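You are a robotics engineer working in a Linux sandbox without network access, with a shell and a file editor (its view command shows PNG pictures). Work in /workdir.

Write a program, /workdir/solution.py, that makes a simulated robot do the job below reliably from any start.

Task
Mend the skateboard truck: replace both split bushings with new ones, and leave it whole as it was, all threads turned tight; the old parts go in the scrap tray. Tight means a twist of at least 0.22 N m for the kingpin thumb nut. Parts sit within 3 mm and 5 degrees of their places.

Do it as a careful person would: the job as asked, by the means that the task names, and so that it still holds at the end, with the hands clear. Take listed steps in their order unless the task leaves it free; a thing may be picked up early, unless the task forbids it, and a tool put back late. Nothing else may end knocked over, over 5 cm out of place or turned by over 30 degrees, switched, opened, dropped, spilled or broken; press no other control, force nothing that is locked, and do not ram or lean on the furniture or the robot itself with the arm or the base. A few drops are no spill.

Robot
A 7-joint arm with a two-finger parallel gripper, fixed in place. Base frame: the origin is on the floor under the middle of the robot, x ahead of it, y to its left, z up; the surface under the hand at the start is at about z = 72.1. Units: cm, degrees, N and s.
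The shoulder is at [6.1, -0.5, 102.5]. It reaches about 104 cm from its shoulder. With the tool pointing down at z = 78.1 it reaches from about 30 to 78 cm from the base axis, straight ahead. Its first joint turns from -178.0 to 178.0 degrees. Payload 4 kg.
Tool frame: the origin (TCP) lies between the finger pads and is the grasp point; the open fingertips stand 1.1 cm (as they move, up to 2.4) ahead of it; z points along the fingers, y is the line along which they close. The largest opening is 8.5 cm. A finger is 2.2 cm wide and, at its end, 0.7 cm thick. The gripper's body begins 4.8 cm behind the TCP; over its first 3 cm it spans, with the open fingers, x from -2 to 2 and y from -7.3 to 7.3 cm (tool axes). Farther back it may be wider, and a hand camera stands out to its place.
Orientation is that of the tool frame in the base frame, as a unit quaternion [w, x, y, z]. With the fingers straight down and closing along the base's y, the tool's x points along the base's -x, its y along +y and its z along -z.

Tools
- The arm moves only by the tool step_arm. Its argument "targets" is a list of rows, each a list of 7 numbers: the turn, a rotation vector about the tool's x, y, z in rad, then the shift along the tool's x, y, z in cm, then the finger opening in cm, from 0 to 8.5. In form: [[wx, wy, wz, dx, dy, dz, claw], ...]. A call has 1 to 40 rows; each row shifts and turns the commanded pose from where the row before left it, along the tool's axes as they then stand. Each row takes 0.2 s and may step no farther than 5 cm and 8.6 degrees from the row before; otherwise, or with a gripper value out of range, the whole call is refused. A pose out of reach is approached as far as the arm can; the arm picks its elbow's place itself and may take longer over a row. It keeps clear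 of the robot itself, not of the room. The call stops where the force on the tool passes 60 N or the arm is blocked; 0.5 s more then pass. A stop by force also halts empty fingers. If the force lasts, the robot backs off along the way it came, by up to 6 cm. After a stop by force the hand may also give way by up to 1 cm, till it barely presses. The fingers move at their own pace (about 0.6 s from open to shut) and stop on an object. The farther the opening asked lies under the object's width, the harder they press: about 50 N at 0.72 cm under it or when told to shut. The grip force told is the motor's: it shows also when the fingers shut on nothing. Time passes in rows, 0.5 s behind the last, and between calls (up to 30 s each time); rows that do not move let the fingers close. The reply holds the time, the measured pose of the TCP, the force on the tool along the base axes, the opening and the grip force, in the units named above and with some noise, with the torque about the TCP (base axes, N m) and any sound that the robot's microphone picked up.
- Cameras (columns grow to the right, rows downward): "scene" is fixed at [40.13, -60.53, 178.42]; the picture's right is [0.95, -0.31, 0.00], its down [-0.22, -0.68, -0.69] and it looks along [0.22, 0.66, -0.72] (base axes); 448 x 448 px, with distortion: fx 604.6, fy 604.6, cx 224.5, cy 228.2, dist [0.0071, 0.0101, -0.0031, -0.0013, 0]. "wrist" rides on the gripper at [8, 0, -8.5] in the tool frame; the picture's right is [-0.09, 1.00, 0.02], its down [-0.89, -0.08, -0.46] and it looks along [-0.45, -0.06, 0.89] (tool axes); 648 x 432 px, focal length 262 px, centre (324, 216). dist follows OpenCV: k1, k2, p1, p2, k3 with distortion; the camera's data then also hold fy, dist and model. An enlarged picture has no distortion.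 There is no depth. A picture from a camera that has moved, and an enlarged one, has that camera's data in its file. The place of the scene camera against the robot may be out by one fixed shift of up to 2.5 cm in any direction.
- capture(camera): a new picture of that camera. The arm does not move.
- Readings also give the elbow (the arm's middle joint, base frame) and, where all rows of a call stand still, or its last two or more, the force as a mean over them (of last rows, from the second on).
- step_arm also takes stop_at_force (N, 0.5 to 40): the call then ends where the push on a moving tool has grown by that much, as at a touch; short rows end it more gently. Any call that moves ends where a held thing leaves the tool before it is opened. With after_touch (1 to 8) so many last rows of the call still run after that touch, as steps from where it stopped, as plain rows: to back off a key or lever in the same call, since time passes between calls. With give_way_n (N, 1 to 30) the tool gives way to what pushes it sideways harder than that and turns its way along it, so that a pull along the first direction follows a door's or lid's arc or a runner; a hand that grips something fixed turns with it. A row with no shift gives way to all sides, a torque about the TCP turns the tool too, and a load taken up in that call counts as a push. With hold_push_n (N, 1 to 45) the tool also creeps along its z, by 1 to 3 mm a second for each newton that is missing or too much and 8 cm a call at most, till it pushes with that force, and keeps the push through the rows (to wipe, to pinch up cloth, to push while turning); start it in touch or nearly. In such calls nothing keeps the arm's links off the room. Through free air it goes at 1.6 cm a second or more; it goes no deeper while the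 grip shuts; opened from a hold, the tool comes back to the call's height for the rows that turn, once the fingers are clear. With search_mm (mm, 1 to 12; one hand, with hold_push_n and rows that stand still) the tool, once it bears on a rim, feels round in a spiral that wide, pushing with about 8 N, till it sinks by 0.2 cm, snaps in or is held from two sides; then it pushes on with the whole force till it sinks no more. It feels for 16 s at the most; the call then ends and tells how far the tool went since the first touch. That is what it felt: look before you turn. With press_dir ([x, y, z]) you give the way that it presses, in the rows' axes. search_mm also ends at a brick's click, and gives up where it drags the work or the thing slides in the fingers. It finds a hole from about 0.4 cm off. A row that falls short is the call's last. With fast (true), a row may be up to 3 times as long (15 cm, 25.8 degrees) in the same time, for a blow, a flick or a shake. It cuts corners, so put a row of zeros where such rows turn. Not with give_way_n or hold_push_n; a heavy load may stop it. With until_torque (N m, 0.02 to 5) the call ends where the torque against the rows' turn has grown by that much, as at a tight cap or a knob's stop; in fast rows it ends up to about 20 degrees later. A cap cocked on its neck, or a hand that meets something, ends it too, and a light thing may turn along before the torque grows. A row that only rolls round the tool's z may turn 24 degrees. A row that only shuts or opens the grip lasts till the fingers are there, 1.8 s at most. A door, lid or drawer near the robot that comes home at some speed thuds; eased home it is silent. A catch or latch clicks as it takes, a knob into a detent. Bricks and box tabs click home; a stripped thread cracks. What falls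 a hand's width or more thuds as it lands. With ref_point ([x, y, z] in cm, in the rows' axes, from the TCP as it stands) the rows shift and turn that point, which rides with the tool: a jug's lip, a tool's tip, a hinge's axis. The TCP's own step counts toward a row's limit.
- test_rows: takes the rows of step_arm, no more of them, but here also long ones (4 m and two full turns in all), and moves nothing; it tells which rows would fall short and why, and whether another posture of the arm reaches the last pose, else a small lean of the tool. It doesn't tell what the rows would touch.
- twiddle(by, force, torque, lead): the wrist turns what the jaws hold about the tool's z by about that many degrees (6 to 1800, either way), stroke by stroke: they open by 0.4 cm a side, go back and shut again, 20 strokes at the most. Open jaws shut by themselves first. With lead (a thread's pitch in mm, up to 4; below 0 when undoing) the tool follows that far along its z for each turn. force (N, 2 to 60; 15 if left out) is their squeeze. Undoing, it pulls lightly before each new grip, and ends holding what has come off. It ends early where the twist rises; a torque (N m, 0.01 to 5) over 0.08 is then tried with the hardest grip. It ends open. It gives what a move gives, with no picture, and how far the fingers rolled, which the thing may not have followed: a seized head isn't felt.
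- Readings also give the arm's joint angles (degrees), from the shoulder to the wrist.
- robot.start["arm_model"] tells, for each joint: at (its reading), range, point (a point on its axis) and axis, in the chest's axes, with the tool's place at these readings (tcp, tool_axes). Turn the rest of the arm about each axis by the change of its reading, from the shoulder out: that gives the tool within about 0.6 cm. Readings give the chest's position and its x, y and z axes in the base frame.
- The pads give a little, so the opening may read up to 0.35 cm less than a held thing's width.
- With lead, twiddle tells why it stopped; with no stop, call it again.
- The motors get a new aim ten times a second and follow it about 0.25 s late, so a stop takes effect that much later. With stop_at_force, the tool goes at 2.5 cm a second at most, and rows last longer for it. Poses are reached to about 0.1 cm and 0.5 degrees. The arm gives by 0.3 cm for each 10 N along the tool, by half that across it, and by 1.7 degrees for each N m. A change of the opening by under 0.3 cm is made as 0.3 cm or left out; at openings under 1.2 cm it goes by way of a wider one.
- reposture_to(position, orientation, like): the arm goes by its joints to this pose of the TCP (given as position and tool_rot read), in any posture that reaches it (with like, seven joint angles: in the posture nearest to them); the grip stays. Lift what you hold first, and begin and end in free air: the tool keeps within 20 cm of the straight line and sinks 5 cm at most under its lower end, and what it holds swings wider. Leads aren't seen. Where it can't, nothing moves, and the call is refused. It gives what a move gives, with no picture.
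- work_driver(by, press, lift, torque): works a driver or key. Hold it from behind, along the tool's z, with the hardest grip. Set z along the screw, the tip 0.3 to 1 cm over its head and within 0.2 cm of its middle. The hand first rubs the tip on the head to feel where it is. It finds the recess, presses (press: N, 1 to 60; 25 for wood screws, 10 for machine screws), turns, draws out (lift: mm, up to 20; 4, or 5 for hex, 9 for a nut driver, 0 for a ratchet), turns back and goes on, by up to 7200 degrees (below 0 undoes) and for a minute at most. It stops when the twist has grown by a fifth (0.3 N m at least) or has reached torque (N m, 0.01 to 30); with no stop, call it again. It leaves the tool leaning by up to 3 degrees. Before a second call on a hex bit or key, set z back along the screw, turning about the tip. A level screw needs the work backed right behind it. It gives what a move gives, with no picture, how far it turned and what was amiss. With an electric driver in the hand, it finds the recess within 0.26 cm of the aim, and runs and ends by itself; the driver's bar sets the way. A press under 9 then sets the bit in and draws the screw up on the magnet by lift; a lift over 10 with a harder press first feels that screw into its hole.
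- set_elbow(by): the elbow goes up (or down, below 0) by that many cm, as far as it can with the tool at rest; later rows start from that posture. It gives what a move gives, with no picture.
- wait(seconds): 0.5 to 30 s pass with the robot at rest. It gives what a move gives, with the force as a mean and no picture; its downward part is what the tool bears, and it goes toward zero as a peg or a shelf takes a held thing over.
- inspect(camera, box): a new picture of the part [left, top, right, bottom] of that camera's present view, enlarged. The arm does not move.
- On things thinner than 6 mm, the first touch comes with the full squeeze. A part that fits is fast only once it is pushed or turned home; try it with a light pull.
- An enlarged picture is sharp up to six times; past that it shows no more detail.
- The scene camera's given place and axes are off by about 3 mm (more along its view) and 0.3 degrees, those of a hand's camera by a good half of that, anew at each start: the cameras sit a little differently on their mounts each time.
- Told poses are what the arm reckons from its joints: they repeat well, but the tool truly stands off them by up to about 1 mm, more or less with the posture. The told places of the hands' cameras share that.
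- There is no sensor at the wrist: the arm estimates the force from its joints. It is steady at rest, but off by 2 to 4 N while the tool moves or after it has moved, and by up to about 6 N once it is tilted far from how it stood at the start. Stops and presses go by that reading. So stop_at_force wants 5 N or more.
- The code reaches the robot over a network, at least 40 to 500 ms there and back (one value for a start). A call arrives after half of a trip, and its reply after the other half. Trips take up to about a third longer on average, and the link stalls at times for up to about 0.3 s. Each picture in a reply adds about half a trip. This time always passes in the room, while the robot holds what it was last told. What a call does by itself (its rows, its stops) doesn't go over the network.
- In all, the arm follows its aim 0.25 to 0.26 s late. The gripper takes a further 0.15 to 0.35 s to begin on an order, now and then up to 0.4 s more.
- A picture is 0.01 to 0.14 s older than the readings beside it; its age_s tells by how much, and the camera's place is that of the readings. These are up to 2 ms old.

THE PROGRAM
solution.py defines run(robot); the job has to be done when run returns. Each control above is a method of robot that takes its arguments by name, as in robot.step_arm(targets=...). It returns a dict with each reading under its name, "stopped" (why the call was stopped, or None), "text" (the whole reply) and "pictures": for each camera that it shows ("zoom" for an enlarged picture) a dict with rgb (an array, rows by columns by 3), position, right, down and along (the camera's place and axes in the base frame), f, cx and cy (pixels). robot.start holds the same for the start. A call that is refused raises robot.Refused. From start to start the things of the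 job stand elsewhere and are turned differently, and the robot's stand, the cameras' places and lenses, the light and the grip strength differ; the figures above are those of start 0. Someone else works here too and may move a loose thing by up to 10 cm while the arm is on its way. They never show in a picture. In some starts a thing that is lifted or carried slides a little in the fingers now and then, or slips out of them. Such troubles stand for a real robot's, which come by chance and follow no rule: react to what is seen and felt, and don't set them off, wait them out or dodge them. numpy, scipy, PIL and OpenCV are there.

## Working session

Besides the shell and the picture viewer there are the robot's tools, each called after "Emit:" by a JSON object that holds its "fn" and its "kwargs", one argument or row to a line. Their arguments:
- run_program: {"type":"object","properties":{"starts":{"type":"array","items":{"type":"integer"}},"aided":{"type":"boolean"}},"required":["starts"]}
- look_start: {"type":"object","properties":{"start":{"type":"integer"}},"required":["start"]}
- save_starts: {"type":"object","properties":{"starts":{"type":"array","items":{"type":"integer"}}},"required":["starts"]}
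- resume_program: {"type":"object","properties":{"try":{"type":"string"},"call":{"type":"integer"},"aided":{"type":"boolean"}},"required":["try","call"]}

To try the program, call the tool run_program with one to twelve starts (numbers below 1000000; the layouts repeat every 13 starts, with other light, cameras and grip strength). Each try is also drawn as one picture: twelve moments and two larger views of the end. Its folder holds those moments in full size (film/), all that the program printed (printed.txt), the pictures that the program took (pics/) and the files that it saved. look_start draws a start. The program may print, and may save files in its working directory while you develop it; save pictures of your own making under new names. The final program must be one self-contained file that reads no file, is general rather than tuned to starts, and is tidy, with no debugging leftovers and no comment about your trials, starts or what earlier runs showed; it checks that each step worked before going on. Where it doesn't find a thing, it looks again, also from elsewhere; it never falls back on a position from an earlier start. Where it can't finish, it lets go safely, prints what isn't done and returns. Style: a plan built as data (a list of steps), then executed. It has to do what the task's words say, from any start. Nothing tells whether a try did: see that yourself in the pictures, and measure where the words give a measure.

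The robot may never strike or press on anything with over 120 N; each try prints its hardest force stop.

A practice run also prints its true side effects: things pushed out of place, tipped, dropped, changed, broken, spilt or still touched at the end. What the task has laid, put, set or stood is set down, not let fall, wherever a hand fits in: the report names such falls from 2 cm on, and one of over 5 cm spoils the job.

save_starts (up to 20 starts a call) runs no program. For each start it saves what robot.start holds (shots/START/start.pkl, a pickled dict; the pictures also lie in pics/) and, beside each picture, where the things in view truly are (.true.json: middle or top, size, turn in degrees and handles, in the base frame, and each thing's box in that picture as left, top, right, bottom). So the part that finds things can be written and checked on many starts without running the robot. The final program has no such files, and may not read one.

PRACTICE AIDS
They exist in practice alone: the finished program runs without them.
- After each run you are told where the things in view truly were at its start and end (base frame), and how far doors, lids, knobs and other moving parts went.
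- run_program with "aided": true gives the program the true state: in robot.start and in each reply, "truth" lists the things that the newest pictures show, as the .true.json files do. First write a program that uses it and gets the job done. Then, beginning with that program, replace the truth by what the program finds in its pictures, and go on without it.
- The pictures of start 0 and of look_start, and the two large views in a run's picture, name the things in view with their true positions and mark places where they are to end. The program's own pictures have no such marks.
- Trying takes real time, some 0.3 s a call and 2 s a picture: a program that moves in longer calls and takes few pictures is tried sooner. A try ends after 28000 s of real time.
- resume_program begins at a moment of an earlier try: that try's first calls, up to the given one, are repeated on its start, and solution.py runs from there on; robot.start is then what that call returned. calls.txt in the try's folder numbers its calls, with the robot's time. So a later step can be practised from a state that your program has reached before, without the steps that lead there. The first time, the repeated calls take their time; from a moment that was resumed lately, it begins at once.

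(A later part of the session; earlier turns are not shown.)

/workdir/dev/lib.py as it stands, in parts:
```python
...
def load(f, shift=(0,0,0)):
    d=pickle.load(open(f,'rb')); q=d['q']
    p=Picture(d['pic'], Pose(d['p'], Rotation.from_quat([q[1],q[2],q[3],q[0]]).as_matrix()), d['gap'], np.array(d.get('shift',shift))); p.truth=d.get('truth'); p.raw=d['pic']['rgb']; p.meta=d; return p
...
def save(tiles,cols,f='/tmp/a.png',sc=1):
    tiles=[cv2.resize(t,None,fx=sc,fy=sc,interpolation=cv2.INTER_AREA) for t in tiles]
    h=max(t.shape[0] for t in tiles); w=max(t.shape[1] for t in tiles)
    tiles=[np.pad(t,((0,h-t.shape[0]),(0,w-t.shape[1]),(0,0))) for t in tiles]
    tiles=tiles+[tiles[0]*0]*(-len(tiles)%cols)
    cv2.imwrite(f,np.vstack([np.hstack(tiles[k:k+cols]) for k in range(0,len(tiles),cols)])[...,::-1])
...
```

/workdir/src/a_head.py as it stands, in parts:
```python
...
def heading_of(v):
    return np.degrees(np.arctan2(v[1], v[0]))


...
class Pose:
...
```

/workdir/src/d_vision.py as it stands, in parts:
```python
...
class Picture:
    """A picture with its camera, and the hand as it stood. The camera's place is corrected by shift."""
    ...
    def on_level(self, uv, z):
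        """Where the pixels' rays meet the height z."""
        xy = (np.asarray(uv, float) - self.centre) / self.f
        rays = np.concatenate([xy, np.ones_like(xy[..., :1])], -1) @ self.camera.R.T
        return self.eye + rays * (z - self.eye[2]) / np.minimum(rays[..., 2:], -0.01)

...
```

View /tmp/a.png

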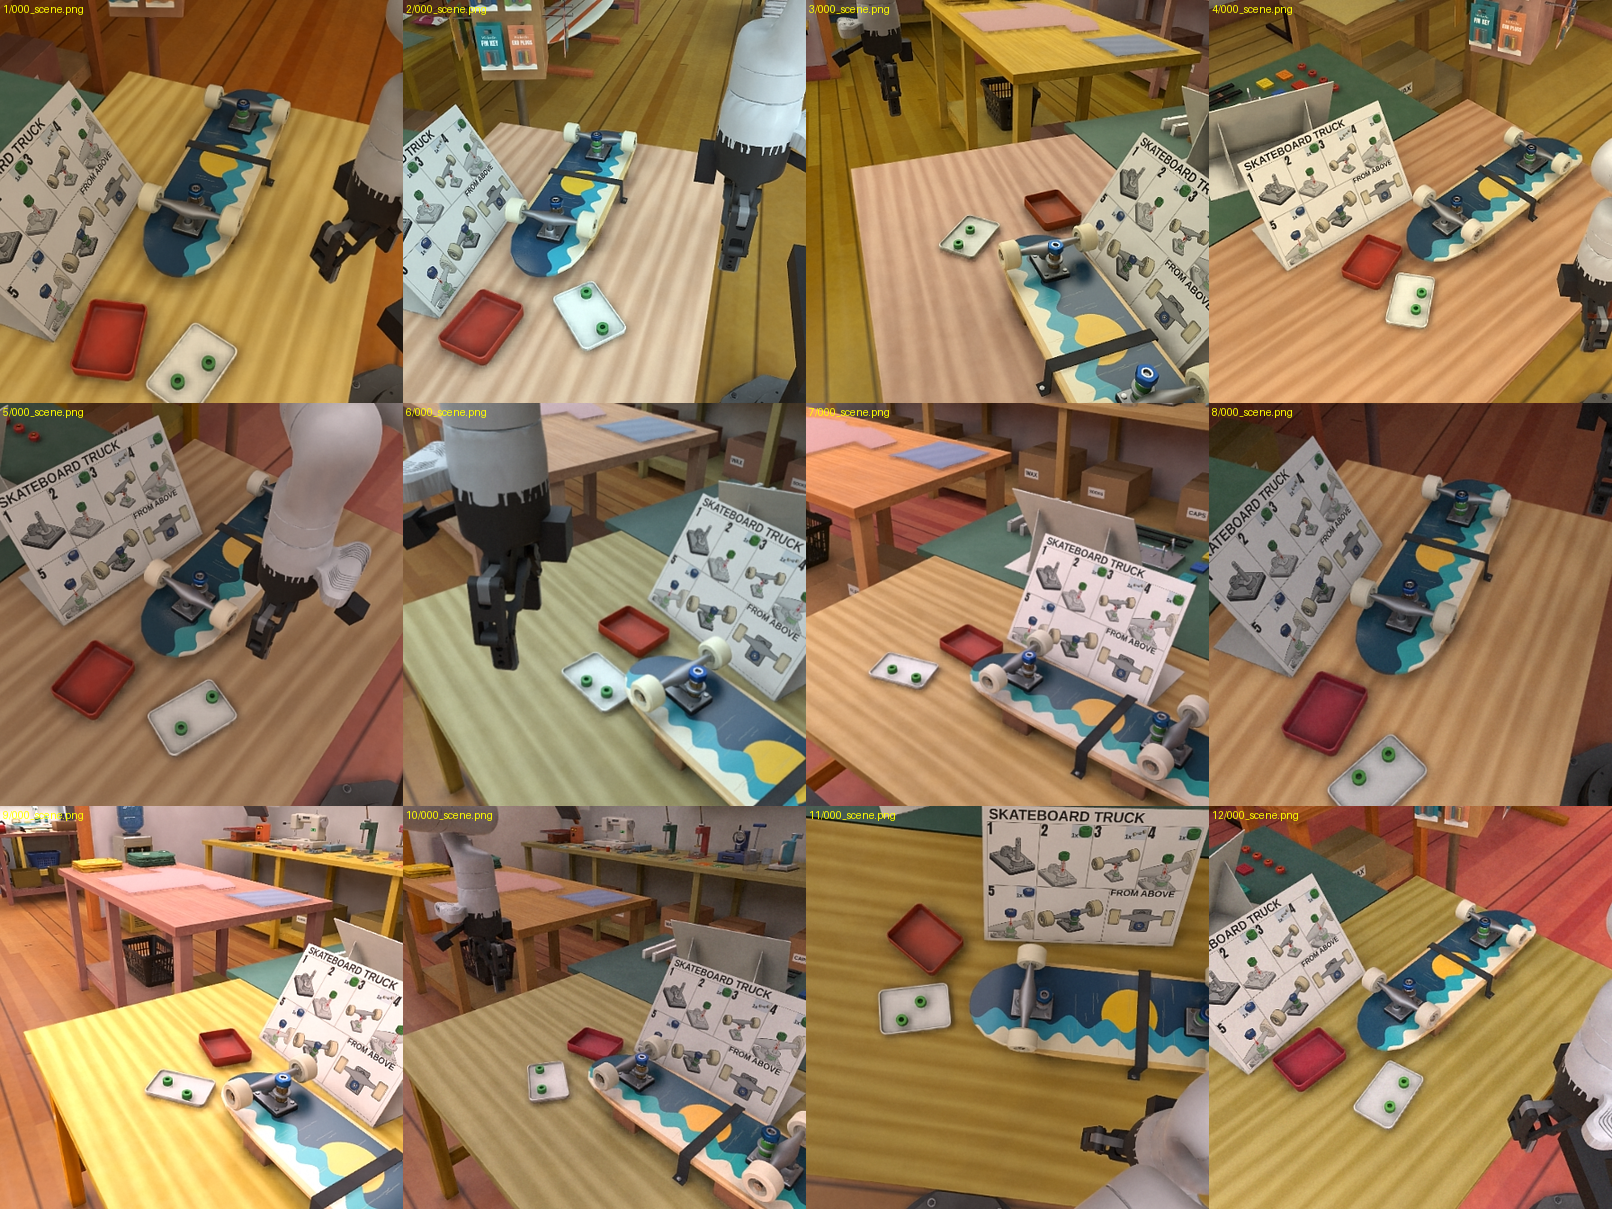

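View /tmp/b.png

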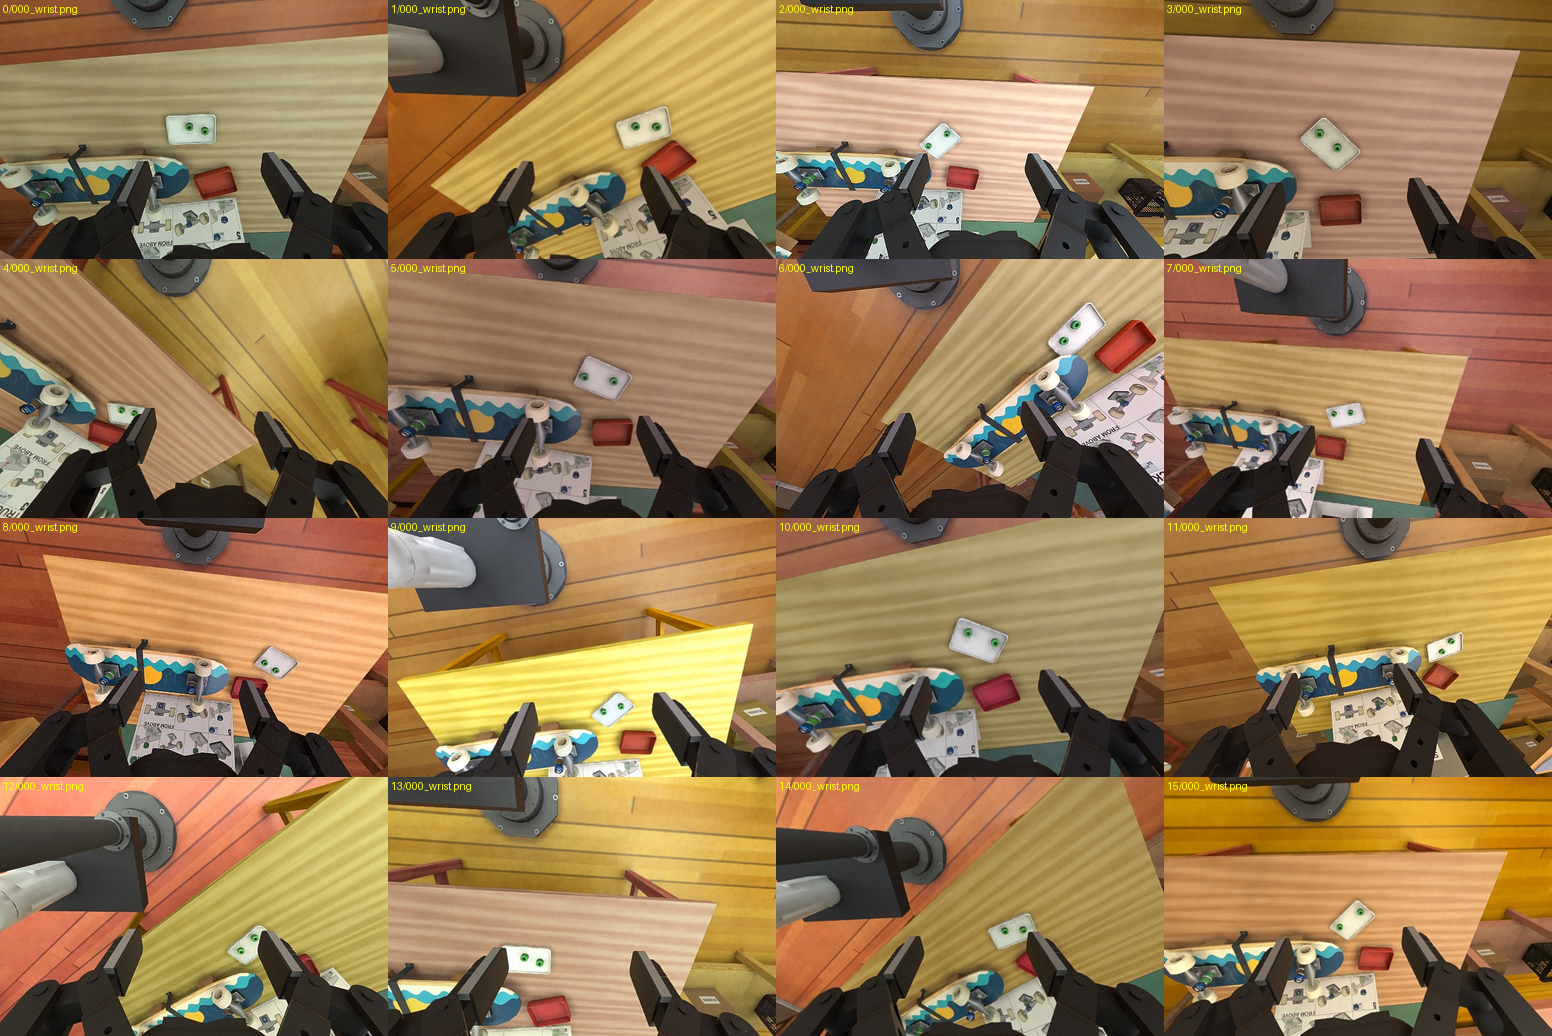

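```bash
cd /workdir && cat > /tmp/s.py <<'E'
import pickle, json, numpy as np
np.set_printoptions(precision=2, suppress=True, linewidth=200)
for i in range(20):
    s=pickle.load(open(f'shots/{i}/start.pkl','rb'))
    T=json.load(open(f'shots/{i}/pics/000_scene.true.json'))['things']
    g=lambda n:[t for t in T if n in t['name']]
    nut=g('thumb nut')[0]; h=g('hanger')[0]
    w=s['pictures']['wrist']; 
    from scipy.spatial.transform import Rotation as R
    q=s['tool_rot']; M=R.from_quat([*q[1:],q[0]]).as_matrix()
    print(i,s['position'],s['tool_rot'],'J',s['joint angles'],'nut',nut['centre'],nut['yaw'],'hy',h['yaw'],'tab',g('spares')[0]['foot_top_z'][0], 'f',round(w['f']),((w['position']-np.array(s['position']))@M), np.array(w['along'])@M, np.array(w['right'])@M)
print(s['arm_model']); print(s['text']); print(s['pictures']['scene'].keys())
E
python3 /tmp/s.py; cat runs/012_start0/printed.txt | cut -c1-330 | head -70
```

```text
0 [43.89, 23.5, 108.09] [0.001, 0.001, 1.0, 0.0] J [15.8, 20.2, -23.6, 77.1, 8.0, 84.3, 141.1] nut [73.1, 2.9, 84.7] -91.0 hy -91.0 tab 72.1 f 262 [ 7.98  0.06 -8.44] [-0.45 -0.06  0.89] [-0.09  1.    0.02]
1 [14.14, 40.51, 105.79] [0.0, 0.0, 1.0, 0.0] J [75.2, 14.7, -4.3, 87.2, 1.1, 78.2, 100.4] nut [52.0, 41.8, 84.4] -150.0 hy -52.0 tab 71.5 f 248 [ 8.04 -0.19 -8.13] [-0.44 -0.02  0.9 ] [0.03 1.   0.03]
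go t 245.2 p [73.12  2.94 89.27] y-10.3 [-0.  -0.2] F [0.5, -1.3, 0.8] gap 3.19 50.3  
go t 253.1 p [73.16  2.91 89.28] y89.4 [-0.1  0.4] F [1.2, 0.9, 0.4] gap 3.19 49.8  
go t 254.5 p [73.15  2.91 89.18] y88.9 [ 0.2 -0.2] F [1.0, 1.4, -1.0] gap 3.19 49.8  
       nut [73.1, 2.9, 86.7] 86.0 0 [85.7, 87.6]
go t 259.2 p [73.16  2.86 88.17] y88.9 [ 0.2 -0.2] F [1.6, 0.9, -1.0] gap 3.19 49.3 stopped in row 16: the force on the tool changed by as much  
       nut [73.1, 2.9, 85.6] 86.0 0 [84.7, 86.6]
step_arm {'hold_push_n': 8} t 261.8 p [73.16  2.86 88.17] y88.9 [ 0.2 -0.2] F [-1.0, 0.9, 7.8] gap 3.19 49.5  
time: 261.8
position: [73.16, 2.86, 88.17]
tool_rot: [0.002, -0.7, 0.714, 0.0]
ft_force: [-1.0, 0.9, 7.8]
mean force: [-0.72, 0.84, 6.52]
wrist_torque: [-0.03, 0.67, 0.18]
finger_gap: 3.19
finger_force: 49.5
joint angles: [7.7, 59.3, 18.0, 40.6, -15.8, 81.5, -87.1]
elbow: [42.0, 4.29, 123.79]
joints allow a turn about the tool's z of: [100.0, -280.0]
chest position: [-0.04, 0.02, 102.49]
chest axes: [[1.0, 0.0, 0.0003], [0.0, 1.0, 0.0], [-0.0003, 0.0, 1.0]]
       nut [73.1, 2.9, 85.6] 86.0 0 [84.7, 86.6]
twiddle {'by': 360, 'lead': 1.5, 'force': 20} t 295.1 p [73.17  2.9  88.01] y88.9 [0.1 0.1] F [-0.4, 0.6, 0.7] gap 4.75 0.1  ['fingers rolled: 360.0', 'strokes: 3']
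       nut [73.1, 2.9, 85.5] 86.0 0 [84.5, 86.4]
twiddle {'by': 720, 'lead': 1.5, 'force': 20, 'torque': 0.35} t 356.9 p [73.17  2.88 87.76] y88.7 [-0.1  0.2] F [1.2, 1.3, -0.2] gap 4.75 0.0  ['fingers rolled: 720.0', 'strokes: 5']
       nut [73.1, 2.9, 85.2] 86.0 0 [84.2, 86.1]
twiddle {'by': 720, 'lead': 1.5, 'force': 20, 'torque': 0.35} t 417.5 p [73.19  2.88 87.45] y88.9 [0.1 0.2] F [0.9, 0.7, 1.6] gap 4.75 0.0  ['fingers rolled: 720.0', 'strokes: 5']
       nut [73.1, 2.9, 84.9] 85.0 0 [83.9, 85.8]
twiddle {'by': 720, 'lead': 1.5, 'force': 20, 'torque': 0.35} t 458.9 p [73.16  2.9  87.32] y135.4 [0.3 0.6] F [-0.3, 0.6, 0.2] gap 4.75 0.0 the twist at the wrist rose to the torque asked for ['fingers rolled: 366.0', 'strokes: 4']
       nut [73.1, 2.9, 84.7] 72.0 0 [83.8, 85.7]
time: 458.9
position: [73.16, 2.9, 87.32]
tool_rot: [0.0, 0.925, -0.379, -0.006]
ft_force: [-0.3, 0.6, 0.2]
mean force: [-0.35, 0.56, 0.18]
wrist_torque: [0.24, 0.16, 0.12]
finger_gap: 4.75
finger_force: 0.0
joint angles: [4.5, 60.2, 7.7, 39.2, -6.9, 81.5, -44.2]
elbow: [42.5, 2.28, 123.29]
chest position: [-0.02, 0.02, 102.49]
chest axes: [[1.0, 0.0, 0.0], [0.0, 1.0, 0.0], [0.0, 0.0, 1.0]]
fingers rolled: 366.0
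strokes: 4
stopped: the twist at the wrist rose to the torque asked for ['stopped', 'text', 'time', 'position', 'tool_rot', 'ft_force', 'mean force', 'wrist_torque', 'finger_gap', 'finger_force', 'joint angles', 'elbow', 'chest position', 'chest axes', 'fingers rolled', 'strokes', 'truth', 'pictures']
twiddle {'by': 90, 'lead': 1.5, 'force': 20, 'torque': 0.35} t 471.7 p [73.17  2.88 87.33] y134.1 [0.2 0.5] F [1.0, 1.4, 1.4] gap 4.75 0.0 the twist at the wrist rose to the torque asked for ['fingers rolled: 1.0', 'strokes: 2']
the twist at the wrist rose to the torque asked for
       nut [73.1, 2.9, 84.7] 75.0 0 [83.8, 85.7]
grip 0.00 t 474.1 p [73.17  2.88 87.35] y134.1 [0.2 0.5] F [0.7, 1.0, 1.4] gap 3.19 49.4  
step_arm {'until_torque': 0.35} t 475.7 p [73.16  2.89 87.34] y133.3 [0.4 0.6] F [0.9, 1.8, 2.1] gap 3.19 50.2 stopped in row 3: the torque grew by the amount asked; the c 
[-0.35, 0.68, 0.05] stopped in row 3: the torque grew by the amount asked; the commanded pose is now the measured one
       nut [73.1, 2.9, 84.7] 75.0 0 [83.8, 85.7]
grip 4.00 t 477.5 p [73.17  2.89 87.35] y133.3 [0.4 0.6] F [1.1, 1.5, 1.2] gap 4.07 0.0  
grip 0.00 t 479.3 p [73.16  2.89 87.35] y133.3 [0.4 0.6] F [0.5, 1.3, 2.4] gap 3.19 49.8  
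[-0.12, 0.45, 0.09]
step_arm {'until_torque': 0.35} t 485.4 p [73.16  2.9  87.35] y122.4 [0.4 0.4] F [1.1, 1.8, 1.1] gap 3.12 49.6  
[-0.24, 0.43, 0.21] None
       nut [73.1, 2.9, 84.7] 74.0 0 [83.8, 85.7]
grip 4.00 t 487.2 p [73.16  2.9  87.35] y122.2 [0.3 0.5] F [1.2, 2.0, 1.2] gap 3.99 0.1  
grip 0.00 t 488.8 p [73.16  2.9  87.36] y122.1 [0.4 0.4] F [0.6, 1.7, 1.2] gap 3.12 49.6  
[-0.06, 0.19, 0.03]
step_arm {'until_torque': 0.35} t 491.4 p [73.16  2.9  87.36] y120.0 [0.4 0.4] F [1.2, 2.2, 1.0] gap 3.08 50.2 stopped in row 5: the torque grew by the amount asked; the c 
[-0.34, 0.69, 0.14] stopped in row 5: the torque grew by the amount asked; the commanded pose is now the measured one
       nut [73.1, 2.9, 84.7] 74.0 0 [83.8, 85.7]
grip 4.00 t 493.8 p [73.16  2.9  87.36] y120.0 [0.4 0.4] F [0.4, 1.6, 1.2] gap 3.99 0.1  
grip 0.00 t 495.4 p [73.16  2.9  87.37] y120.0 [0.4 0.3] F [1.4, 1.8, 1.2] gap 3.08 49.3  
[-0.31, 0.52, 0.2]
{'stopped': None, 'text': 'every row is in reach', 'every row is in reach': '', 'truth': [{'name': 'barrel bushing', 'centre': [58.9, 24.2, 73.2], 'size': [2.4, 2.3, 1.4], 'yaw': 16.0, 'tilt': 0, 'foot_top_z': [72.5, 73.9]}, {'name': 'wheeled truck hanger', 'centre': [73.2, 5.1, 82.7], 'size': [7.8, 20.8, 6.2], 'yaw': -92.0, 'ti
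{'stopped': None, 'text': 'would fall short: row 1 (row 1: joint 4 at its end (1 is at the shoulder); short by 36.3 cm and 0.0 degrees; no clear posture reaches the last pose from here)', 'would fall short': 'row 1 (row 1: joint 4 at its end (1 is at the shoulder); short by 36.3 cm and 0.0 degrees; no clear posture reaches the lTraceback (most recent call last):
  File "/tmp/s.py", line 11, in <module>
    print(i,s['position'],s['tool_rot'],'J',s['joint angles'],'nut',nut['centre'],nut['yaw'],'hy',h['yaw'],'tab',g('spares')[0]['foot_top_z'][0], 'f',round(w['f']),((w['position']-np.array(s['position']))@M), np.array(w['along'])@M, np.array(w['right'])@M)
                                                                                                                 ~~~~~~~~~~~^^^
IndexError: list index out of range
```

```bash
cd /workdir && sed -i "s/,'tab',g('spares')\[0\]\['foot_top_z'\]\[0\]//" /tmp/s.py && python3 /tmp/s.py; cat runs/011_start0/printed.txt | cut -c1-260 | head -70
```

```text
0 [43.89, 23.5, 108.09] [0.001, 0.001, 1.0, 0.0] J [15.8, 20.2, -23.6, 77.1, 8.0, 84.3, 141.1] nut [73.1, 2.9, 84.7] -91.0 hy -91.0 f 262 [ 7.98  0.06 -8.44] [-0.45 -0.06  0.89] [-0.09  1.    0.02]
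1 [14.14, 40.51, 105.79] [0.0, 0.0, 1.0, 0.0] J [75.2, 14.7, -4.3, 87.2, 1.1, 78.2, 100.4] nut [52.0, 41.8, 84.4] -150.0 hy -52.0 f 248 [ 8.04 -0.19 -8.13] [-0.44 -0.02  0.9 ] [0.03 1.   0.03]
2 [36.0, 29.95, 110.87] [0.0, 0.0, 1.0, 0.0] J [45.1, 15.1, 0.6, 77.3, -0.2, 87.6, 135.4] nut [71.4, -2.6, 84.1] -92.0 hy -92.0 f 231 [ 7.95 -0.46 -8.37] [-0.47 -0.01  0.88] [-0.    1.    0.01]
3 [44.88, 29.13, 107.8] [0.0, 0.0, 1.0, 0.0] J [30.4, 24.7, -10.4, 69.5, 4.4, 86.2, 139.8] nut [69.2, -1.1, 84.9] 168.0 hy -92.0 f 282 [ 8.29  0.16 -8.31] [-0.38  0.05  0.92] [ 0.    1.   -0.05]
4 [41.85, 19.0, 108.81] [0.0, 0.0, 1.0, 0.0] J [-2.9, 17.3, -42.2, 82.9, 11.6, 84.2, 140.7] nut [59.5, -32.3, 84.9] 117.0 hy -134.0 f 239 [ 7.86 -0.41 -8.34] [-0.47 -0.04  0.88] [0.01 1.   0.05]
5 [44.33, 12.2, 105.04] [0.0, 0.0, 1.0, 0.0] J [-23.5, 22.8, -59.2, 89.0, 19.7, 79.6, 142.7] nut [66.4, -4.4, 84.7] -97.0 hy -97.0 f 246 [ 8.25  0.29 -8.4 ] [-0.47 -0.03  0.88] [-0.03  1.    0.01]
6 [29.65, 23.15, 112.4] [0.0, 0.0, 1.0, 0.0] J [43.0, 2.3, -1.2, 89.8, 0.0, 87.9, 135.8] nut [51.8, 49.1, 83.7] -46.0 hy -46.0 f 260 [ 7.58  0.5  -8.21] [-0.49 -0.01  0.87] [-0.09  1.   -0.04]
7 [28.73, 31.82, 114.71] [0.0, 0.0, 1.0, 0.001] J [55.0, 10.5, 1.1, 76.2, -0.2, 93.2, 126.0] nut [64.1, -7.5, 84.3] 51.0 hy -89.0 f 236 [ 8.06 -0.06 -8.11] [-0.37 -0.07  0.93] [0.06 0.99 0.1 ]
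8 [37.16, 5.82, 116.05] [0.0, 0.0, 1.0, 0.0] J [113.8, -22.5, 73.3, 86.6, 21.8, 99.5, 141.9] nut [65.6, 5.7, 85.4] 38.0 hy -92.0 f 242 [ 8.29  0.2  -8.38] [-0.45 -0.02  0.89] [0.07 1.   0.05]
9 [20.81, 31.31, 112.91] [-0.001, 0.0, 1.0, -0.001] J [64.3, 4.4, -0.2, 86.6, 0.0, 89.1, 115.5] nut [72.0, 19.2, 83.9] -85.0 hy -85.0 f 265 [ 8.23 -0.5  -8.25] [-0.37 -0.    0.93] [-0.07  1.   -0.03]
10 [46.22, 28.58, 105.98] [0.001, 0.0, 1.0, 0.0] J [28.7, 26.1, -11.0, 70.7, 4.8, 83.6, 140.9] nut [72.2, 8.7, 85.7] 100.0 hy -84.0 f 260 [ 8.16 -0.45 -8.33] [-0.46 -0.04  0.89] [-0.08  1.    0.  ]
11 [38.89, -24.58, 112.06] [0.001, 0.0, 1.0, 0.0] J [-15.8, 13.6, 28.5, 78.4, -6.5, 89.5, -136.3] nut [65.6, -10.0, 84.5] -175.0 hy -85.0 f 229 [ 8.1   0.44 -8.33] [-0.48  0.07  0.87] [-0.04  0.99 -0.1 ]
12 [-0.15, 37.6, 109.0] [0.0, 0.0, 1.0, 0.0] J [97.3, 9.5, -2.1, 87.9, 0.3, 82.5, 80.5] nut [51.6, 49.3, 84.3] -50.0 hy -50.0 f 277 [ 7.4  -0.2  -8.34] [-0.45 -0.01  0.89] [0.01 1.   0.01]
13 [29.49, 34.68, 107.4] [-0.001, 0.0, 1.0, -0.001] J [54.1, 15.1, -2.2, 83.7, 0.6, 81.4, 123.7] nut [73.1, 2.9, 84.7] -91.0 hy -91.0 f 277 [ 8.    0.14 -8.22] [-0.38  0.04  0.92] [ 0.05  1.   -0.02]
14 [3.43, 45.85, 104.89] [-0.001, 0.001, 1.0, 0.001] J [92.6, 20.9, -0.6, 80.0, 0.1, 79.0, 86.7] nut [52.0, 41.8, 84.4] -150.0 hy -52.0 f 228 [ 7.2   0.52 -8.06] [-0.41 -0.06  0.91] [-0.07  1.    0.03]
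15 [34.23, 15.54, 113.89] [0.0, 0.0, 1.0, 0.0] J [16.7, 1.4, -12.3, 88.0, 0.3, 90.6, 151.1] nut [71.4, -2.6, 84.1] -92.0 hy -92.0 f 267 [ 7.78  0.41 -8.5 ] [-0.46  0.06  0.88] [-0.05  0.99 -0.09]
16 [40.9, 19.88, 113.51] [0.0, -0.001, 1.0, 0.001] J [9.8, 13.8, -26.6, 75.8, 6.1, 91.7, 144.5] nut [69.2, -1.1, 84.9] 168.0 hy -92.0 f 232 [ 8.08 -0.3  -8.38] [-0.49  0.01  0.87] [0.08 1.   0.03]
17 [30.7, -34.25, 105.63] [0.0, 0.0, 1.0, 0.0] J [-52.7, 15.7, 2.3, 86.0, -0.6, 78.2, -125.0] nut [59.5, -32.3, 84.9] 117.0 hy -134.0 f 234 [ 7.81  0.44 -8.45] [-0.5  -0.02  0.86] [0.   1.   0.02]
18 [24.24, 28.7, 113.78] [0.001, 0.001, 1.0, -0.001] J [57.5, 3.5, 0.0, 86.0, 0.1, 90.5, 122.5] nut [66.4, -4.4, 84.7] -97.0 hy -97.0 f 241 [ 8.06  0.04 -8.54] [-0.48  0.05  0.88] [-0.01  1.   -0.07]
19 [31.86, 33.1, 106.85] [0.0, 0.0, 1.0, 0.0] J [52.1, 15.2, 0.3, 84.4, -0.1, 80.4, 128.3] nut [51.7, 49.1, 83.7] -46.0 hy -46.0 f 246 [ 7.34 -0.03 -8.36] [-0.49 -0.04  0.87] [0.02 1.   0.06]
{'at': [52.06, 15.2, 0.35, 84.44, -0.1, 80.36, 128.32], 'range': [[-175.0, 175.0], [-126.0, 126.0], [-175.0, 175.0], [2.0, 145.0], [-175.0, 175.0], [-117.0, 117.0], [-175.0, 175.0]], 'point': [[6.0, 0.0, -12.84], [6.42, -0.33, 0.0], [10.32, 3.63, 20.3], [13.21, 8.38, 40.6], [25.44, 24.9, 37.11], [31.9, 33.11, 35.34], [31.88, 33.12, 18.59]], 'axis': [[0.0, 0.0, 1.0], [-0.7887, 0.6148, 0.0], [-0.1612, -0.2069, -0.965], [-0.7851, 0.6194, -0.0016], [-0.6108, -0.7739, 0.1675], [-0.7849, 0.6196, 0.0002], [0.0001, -0.0002, 1.0]], 'slides': [False, False, False, False, False, False, False], 'tcp': [31.88, 33.12, 4.39], 'tool_axes': [[-1.0, -0.0006, 0.0001], [-0.0006, 1.0, 0.0002], [-0.0001, 0.0002, -1.0]]}
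time: 0.0
position: [31.86, 33.1, 106.85]
tool_rot: [0.0, 0.0, 1.0, 0.0]
ft_force: [-0.1, 0.0, 0.1]
wrist_torque: [0.02, -0.01, 0.0]
finger_gap: 8.51
finger_force: 0.0
joint angles: [52.1, 15.2, 0.3, 84.4, -0.1, 80.4, 128.3]
elbow: [13.21, 8.39, 143.09]
chest position: [0.01, -0.01, 102.47]
chest axes: [[1.0, 0.0, 0.0], [0.0, 1.0, 0.0], [0.0, 0.0, 1.0]]
dict_keys(['position', 'right', 'down', 'along', 'f', 'cx', 'cy', 'fy', 'dist', 'model', 'age_s', 'rgb'])
across
go t 296.9 p [73.23  4.36 83.  ] y179.1 [-0.3  0. ] F [1.1, -0.6, 1.5] gap 7.52 0.1  
grip 0.00 t 299.1 p [73.22  4.5  83.1 ] y179.2 [-0.  -0.3] F [2.3, 3.1, 2.1] gap 6.88 49.7  
       hanger [73.2, 5.0, 82.7] -91.0 0 [79.6, 85.9]
go t 302.1 p [73.19  4.52 84.85] y178.9 [-0.3  0.1] F [1.9, 2.2, -2.3] gap 6.88 49.6  
       hanger [73.1, 5.0, 84.5] -92.0 0 [81.3, 87.6]
wait {'seconds': 20} t 323.9 p [73.19  4.52 84.87] y178.7 [-0.3  0.1] F [1.8, 2.2, -2.0] gap 6.88 50.3  
       hanger [73.1, 5.0, 84.5] -92.0 0 [81.3, 87.6]
go t 327.5 p [73.19  4.51 83.18] y178.9 [0.2 0.2] F [2.1, 1.9, -0.6] gap 6.88 50.2  
grip 7.50 t 328.9 p [73.22  4.39 83.29] y178.9 [0.2 0.2] F [0.4, -1.0, 0.7] gap 7.56 0.1  
ring
go t 339.0 p [73.12  2.93 82.82] y88.8 [0.  0.2] F [2.0, 0.7, 1.6] gap 4.37 0.1  
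grip 0.00 t 340.8 p [73.13  2.93 82.86] y88.8 [0.  0.2] F [1.8, 0.9, 1.6] gap 3.5 49.6  
       hanger [73.1, 5.0, 82.7] -91.0 0 [79.6, 85.8]
go t 343.6 p [73.13  2.94 84.84] y88.8 [-0.1  0.2] F [1.7, 0.2, -1.4] gap 3.5 49.6  
       hanger [73.1, 5.0, 84.7] -91.0 0 [81.6, 87.8]
wait {'seconds': 20} t 365.0 p [73.12  2.95 84.83] y88.8 [-0.1  0.2] F [1.8, 0.0, -1.3] gap 3.5 49.8  
       hanger [73.1, 5.1, 84.7] -91.0 1 [81.5, 87.8]
go t 368.8 p [73.18  2.93 82.89] y89.2 [0.  0.2] F [2.2, 0.9, -0.2] gap 3.5 50.2  
grip 4.40 t 370.2 p [73.16  2.95 82.79] y89.2 [0.  0.2] F [2.1, 1.0, 1.3] gap 4.41 0.1  
body
go t 380.6 p [70.39  6.15 83.04] y179.0 [0.3 0.3] F [1.5, 0.6, 0.3] gap 3.88 0.1  
grip 0.00 t 382.3 p [70.4   6.13 83.07] y178.9 [0.3 0.3] F [1.4, 0.2, 0.4] gap 3.04 50.2  
       hanger [73.2, 5.2, 82.7] -92.0 0 [79.6, 85.8]
go t 385.0 p [70.41  6.1  85.03] y179.0 [-0.1 -0.2] F [1.0, 0.3, -3.1] gap 3.04 49.6  
       hanger [73.2, 5.1, 84.7] -91.0 1 [81.5, 87.9]
wait {'seconds': 20} t 406.4 p [70.41  6.1  85.04] y179.0 [-0.1 -0.2] F [0.9, 0.2, -3.1] gap 3.04 49.8  
       hanger [73.2, 5.1, 84.6] -91.0 1 [81.4, 87.9]
go t 409.9 p [70.35  6.18 89.08] y179.0 [-0.1 -0.1] F [-0.5, 0.9, -1.8] gap 3.04 50.0  
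       hanger [73.2, 5.2, 88.7] -91.0 1 [85.4, 92.0]
wait {'seconds': 20} t 431.3 p [70.35  6.18 89.08] y179.0 [-0.1 -0.1] F [-0.6, 0.8, -1.8] gap 3.04 49.7  
       hanger [73.2, 5.2, 88.7] -91.0 2 [85.2, 92.2]
go t 435.5 p [50.18  3.32 89.24] y179.0 [0.1 0.2] F [1.3, 1.5, -0.6] gap 3.04 49.5  
go t 438.7 p [50.19  3.24 81.94] y-91.0 [-0.1  0.1] F [1.9, 0.5, -1.8] gap 3.04 49.8  
       hanger [51.2, 6.1, 81.5] -1.0 3 [77.8, 85.1]
go t 441.3 p [50.12  3.31 77.13] y-90.9 [ 0.2 20.9] F [0.2, 0.1, -1.5] gap 3.04 49.7  
go t 447.0 p [50.21  3.34 75.16] y-90.8 [ 0.4 21.3] F [-0.6, -0.1, -2.3] gap 3.0 50.3 stopped in row 24: the force on the tool changed by as much  
       hanger [51.0, 6.2, 74.5] 0.0 21 [70.2, 78.8]
grip 3.90 t 450.7 p [50.24  3.34 75.17] y-90.8 [ 0.3 21.3] F [-0.4, 0.0, -0.1] gap 3.88 0.0  
       hanger [50.8, 6.3, 74.5] 0.0 17 [70.4, 78.6]
go t 456.2 p [53.15  3.2  82.6 ] y-90.8 [ 0.3 21.3] F [-1.6, 0.8, 0.1] gap 3.88 0.0  
       hanger [50.8, 6.3, 74.5] 0.0 17 [70.4, 78.6]
```

```bash
cd /workdir && cat > /tmp/m.py <<'E'
import sys; sys.path.insert(0,'/workdir/dev')
from lib import *
fs=['005/z01','005/z05','008/nut_over_pin','008/nut_table','008/upper_gripped','008/upper_lifted','008/over_scrap','009/g_z','009/l_z','011/body_z0','011/r2_w','010/c_w']
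save([load(f'/workdir/data/{f}.pkl').raw for f in fs],3,sc=.8)
E
python3 /tmp/m.py
```

```text
(no output)
```

View /tmp/a.png

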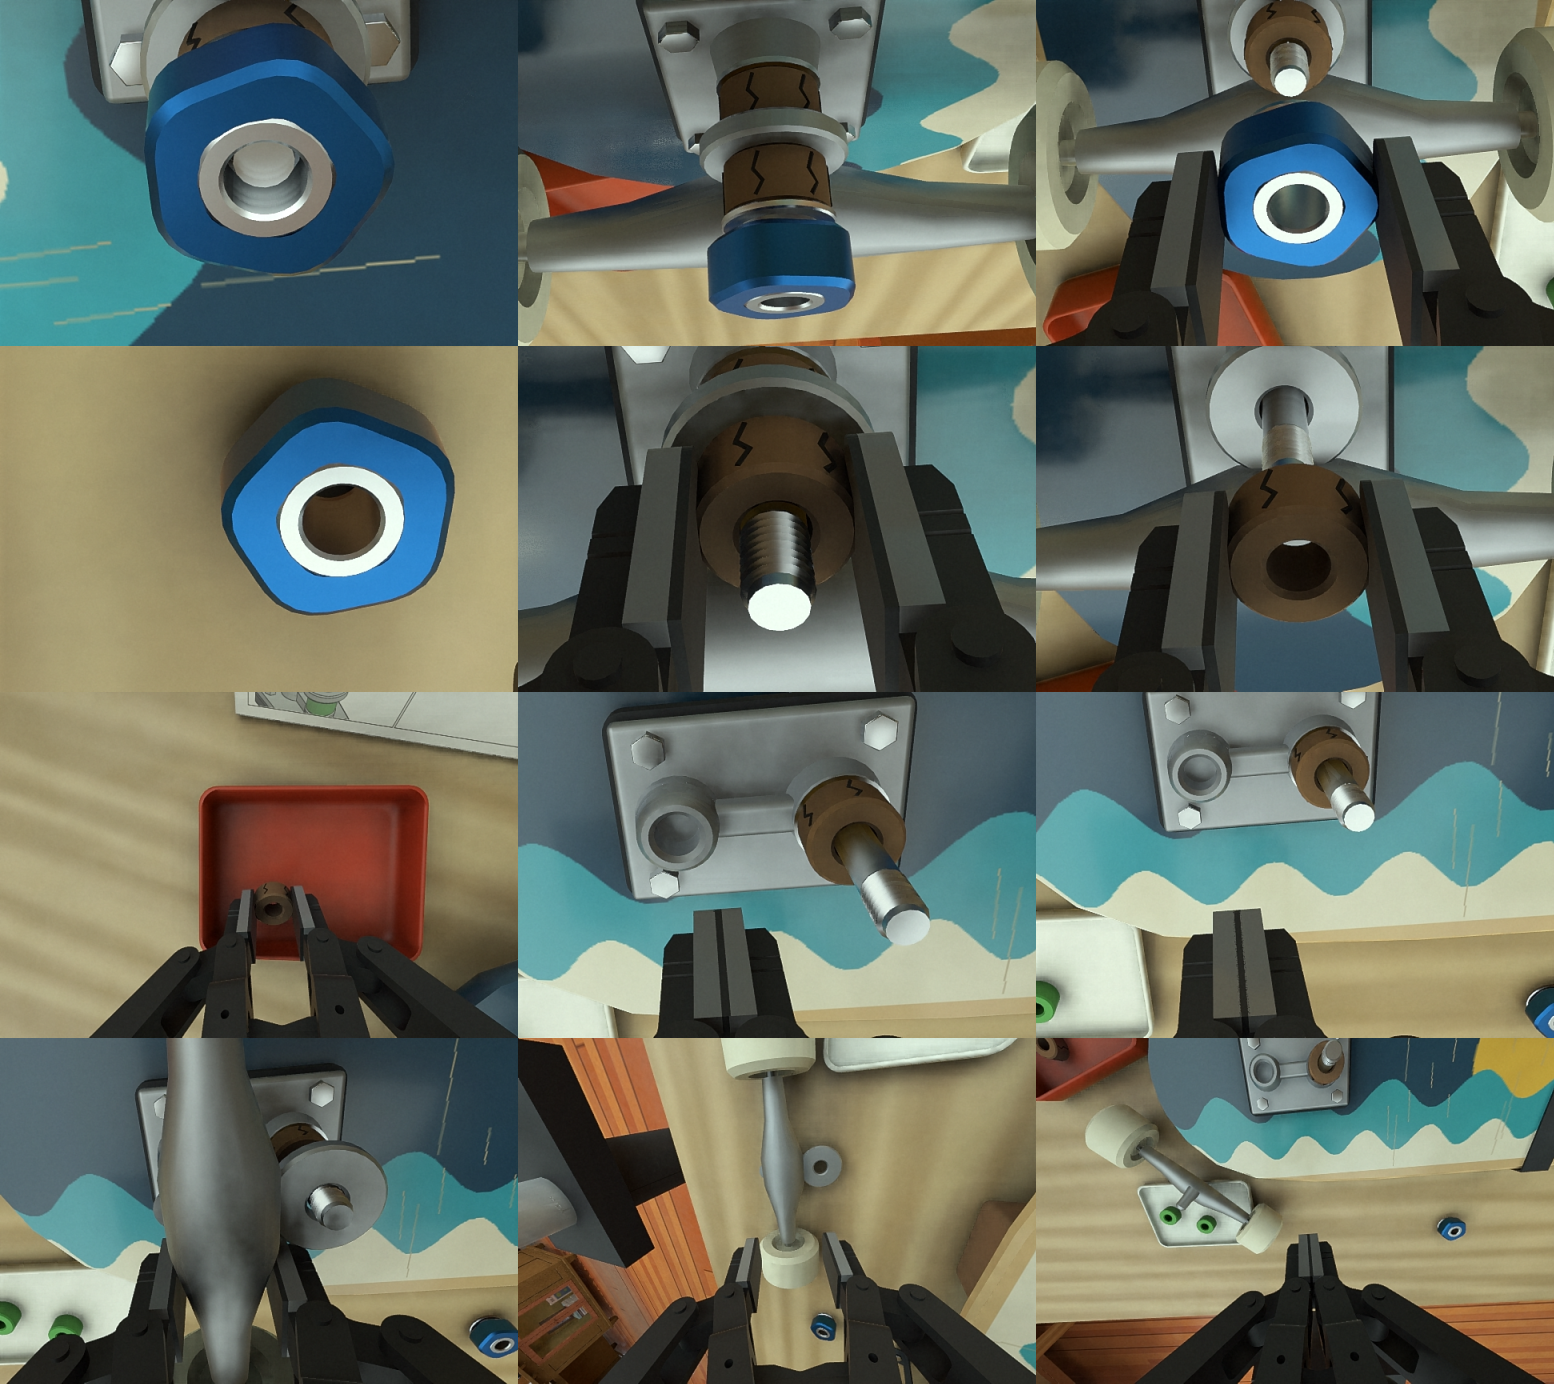

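```bash
cd /workdir && df -h . | tail -1; du -sh runs/*; ls runs/011_start0 runs/011_start0/pics | head -70; cat runs/011_start0/pics/$(ls runs/011_start0/pics | grep json | sed -n 3p); head -5 runs/011_start0/calls.txt | cut -c1-200; python3 -V; python3 -c "import scipy,cv2,numpy;print(scipy.__version__,cv2.__version__,numpy.__version__)"
cat > /tmp/s.py <<'E'
import sys; sys.path.insert(0,'/workdir/dev')
from lib import *
for i in range(20):
    s=pickle.load(open(f'shots/{i}/start.pkl','rb'))
    T=json.load(open(f'shots/{i}/pics/000_scene.true.json'))['things']
    nut=[t for t in T if 'thumb' in t['name']][0]['centre']
    p=Picture(s['pictures']['scene'],Pose(),0)
    h,sat,v=cv2.cvtColor(p.rgb/255,cv2.COLOR_RGB2HSV).transpose(2,0,1)
    m=(h>172)&(h<235)&(sat>.35)&(v>.12)
    m=cv2.morphologyEx(m.astype(np.uint8),cv2.MORPH_OPEN,np.ones((3,3)))
    P=p.on_level(np.argwhere(m)[:,::-1],78); r=np.hypot(P[:,0],P[:,1]); n=len(P); P=P[(r>40)&(r<95)]
    a=heading_of(P.T)
    print(i,n,len(P),'true az %.0f'%heading_of(nut),(np.percentile(a,[2,50,80,90,98])-heading_of(nut)).round(0))
E
python3 /tmp/s.py
```

```text
/dev/vda        252G  1.7G   80G   3% /
9.0M	runs/003_start0
4.3M	runs/004_start0
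20M	runs/005_start0
3.9M	runs/006_start0
8.2M	runs/007_start0
44M	runs/008_start0
21M	runs/009_start0
26M	runs/010_start0
30M	runs/011_start0
21M	runs/012_start0
23M	runs/013_start0
runs/011_start0:
across_g.pkl
across_g.png
across_z0.pkl
across_z0.png
across_z1.pkl
across_z1.png
b_z2.pkl
b_z2.png
b_z3.pkl
b_z3.png
body_g.pkl
body_g.png
body_z0.pkl
body_z0.png
body_z1.pkl
body_z1.png
c_w.pkl
c_w.png
calls.txt
film
film.png
pics
printed.txt
r2_w.pkl
r2_w.png
r_s.pkl
r_s.png
r_w.pkl
r_w.png
ring_g.pkl
ring_g.png
ring_z0.pkl
ring_z0.png
ring_z1.pkl
ring_z1.png
solution.py
t_s.pkl
t_s.png
t_w.pkl
t_w.png

runs/011_start0/pics:
067_wrist.json
067_wrist.png
069_wrist.json
069_wrist.png
070_zoom.json
070_zoom.png
074_zoom.json
074_zoom.png
081_wrist.json
081_wrist.png
084_zoom.json
084_zoom.png
087_zoom.json
087_zoom.png
094_wrist.json
094_wrist.png
097_zoom.json
097_zoom.png
100_zoom.json
100_zoom.png
102_zoom.json
102_zoom.png
105_zoom.json
105_zoom.png
108_wrist.json
108_wrist.png
111_wrist.json
{"position": [81.19, 4.37, 93.24], "right": [-0.1154, -0.9933, -0.0082], "down": [-0.8837, 0.0989, 0.4575], "along": [-0.4537, 0.0601, -0.8892], "f": 489.9, "cx": 304.4, "cy": 80.4, "age_s": 0.037}1 3.7 s step_arm
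2 5.3 s step_arm
3 5.7 s inspect
4 9.8 s step_arm
5 11.4 s step_arm
Python 3.13.15
1.16.1 4.12.0 2.3.5
0 2753 2744 true az 2 [-21.  -9.  -1.   2.   8.]
1 8214 8214 true az 39 [-30.  -2.  11.  13.  15.]
2 7754 6468 true az -2 [-26.  -2.  10.  12.  14.]
3 2610 2589 true az -1 [-24. -12.  -3.  -1.   5.]
4 4854 4057 true az -28 [-40.  -4.   8.  11.  13.]
5 6299 6275 true az -4 [-24.  -2.  10.  12.  14.]
6 7088 6999 true az 43 [-18.  -8.  -1.   3.   9.]
7 5696 5308 true az -7 [-34. -22.  -7.  -1.   9.]
8 10297 10297 true az 5 [-39.  -8.   6.   9.  11.]
9 2382 1439 true az 15 [-20.  -4.  -1.   2.   3.]
10 5088 4807 true az 7 [-31. -19.  -6.  -1.   8.]
11 11505 11505 true az -9 [-24.  -8.  -1.   6.   8.]
12 6936 6720 true az 44 [-34.  -7.   6.   9.  11.]
13 3643 3277 true az 2 [-20.  -8.  -0.   5.   9.]
14 6033 4991 true az 39 [-27.  -2.  12.  14.  16.]
15 2938 2938 true az -2 [-24. -21. -15.  -1.   4.]
16 7034 7020 true az -1 [-26. -19.  -5.   0.   8.]
17 8271 8167 true az -28 [-38.  -6.   7.  10.  13.]
18 1283 1283 true az -4 [-26.  -6.  -2.   3.   6.]
19 4817 3658 true az 44 [-29.   1.   9.  11.  13.]
```

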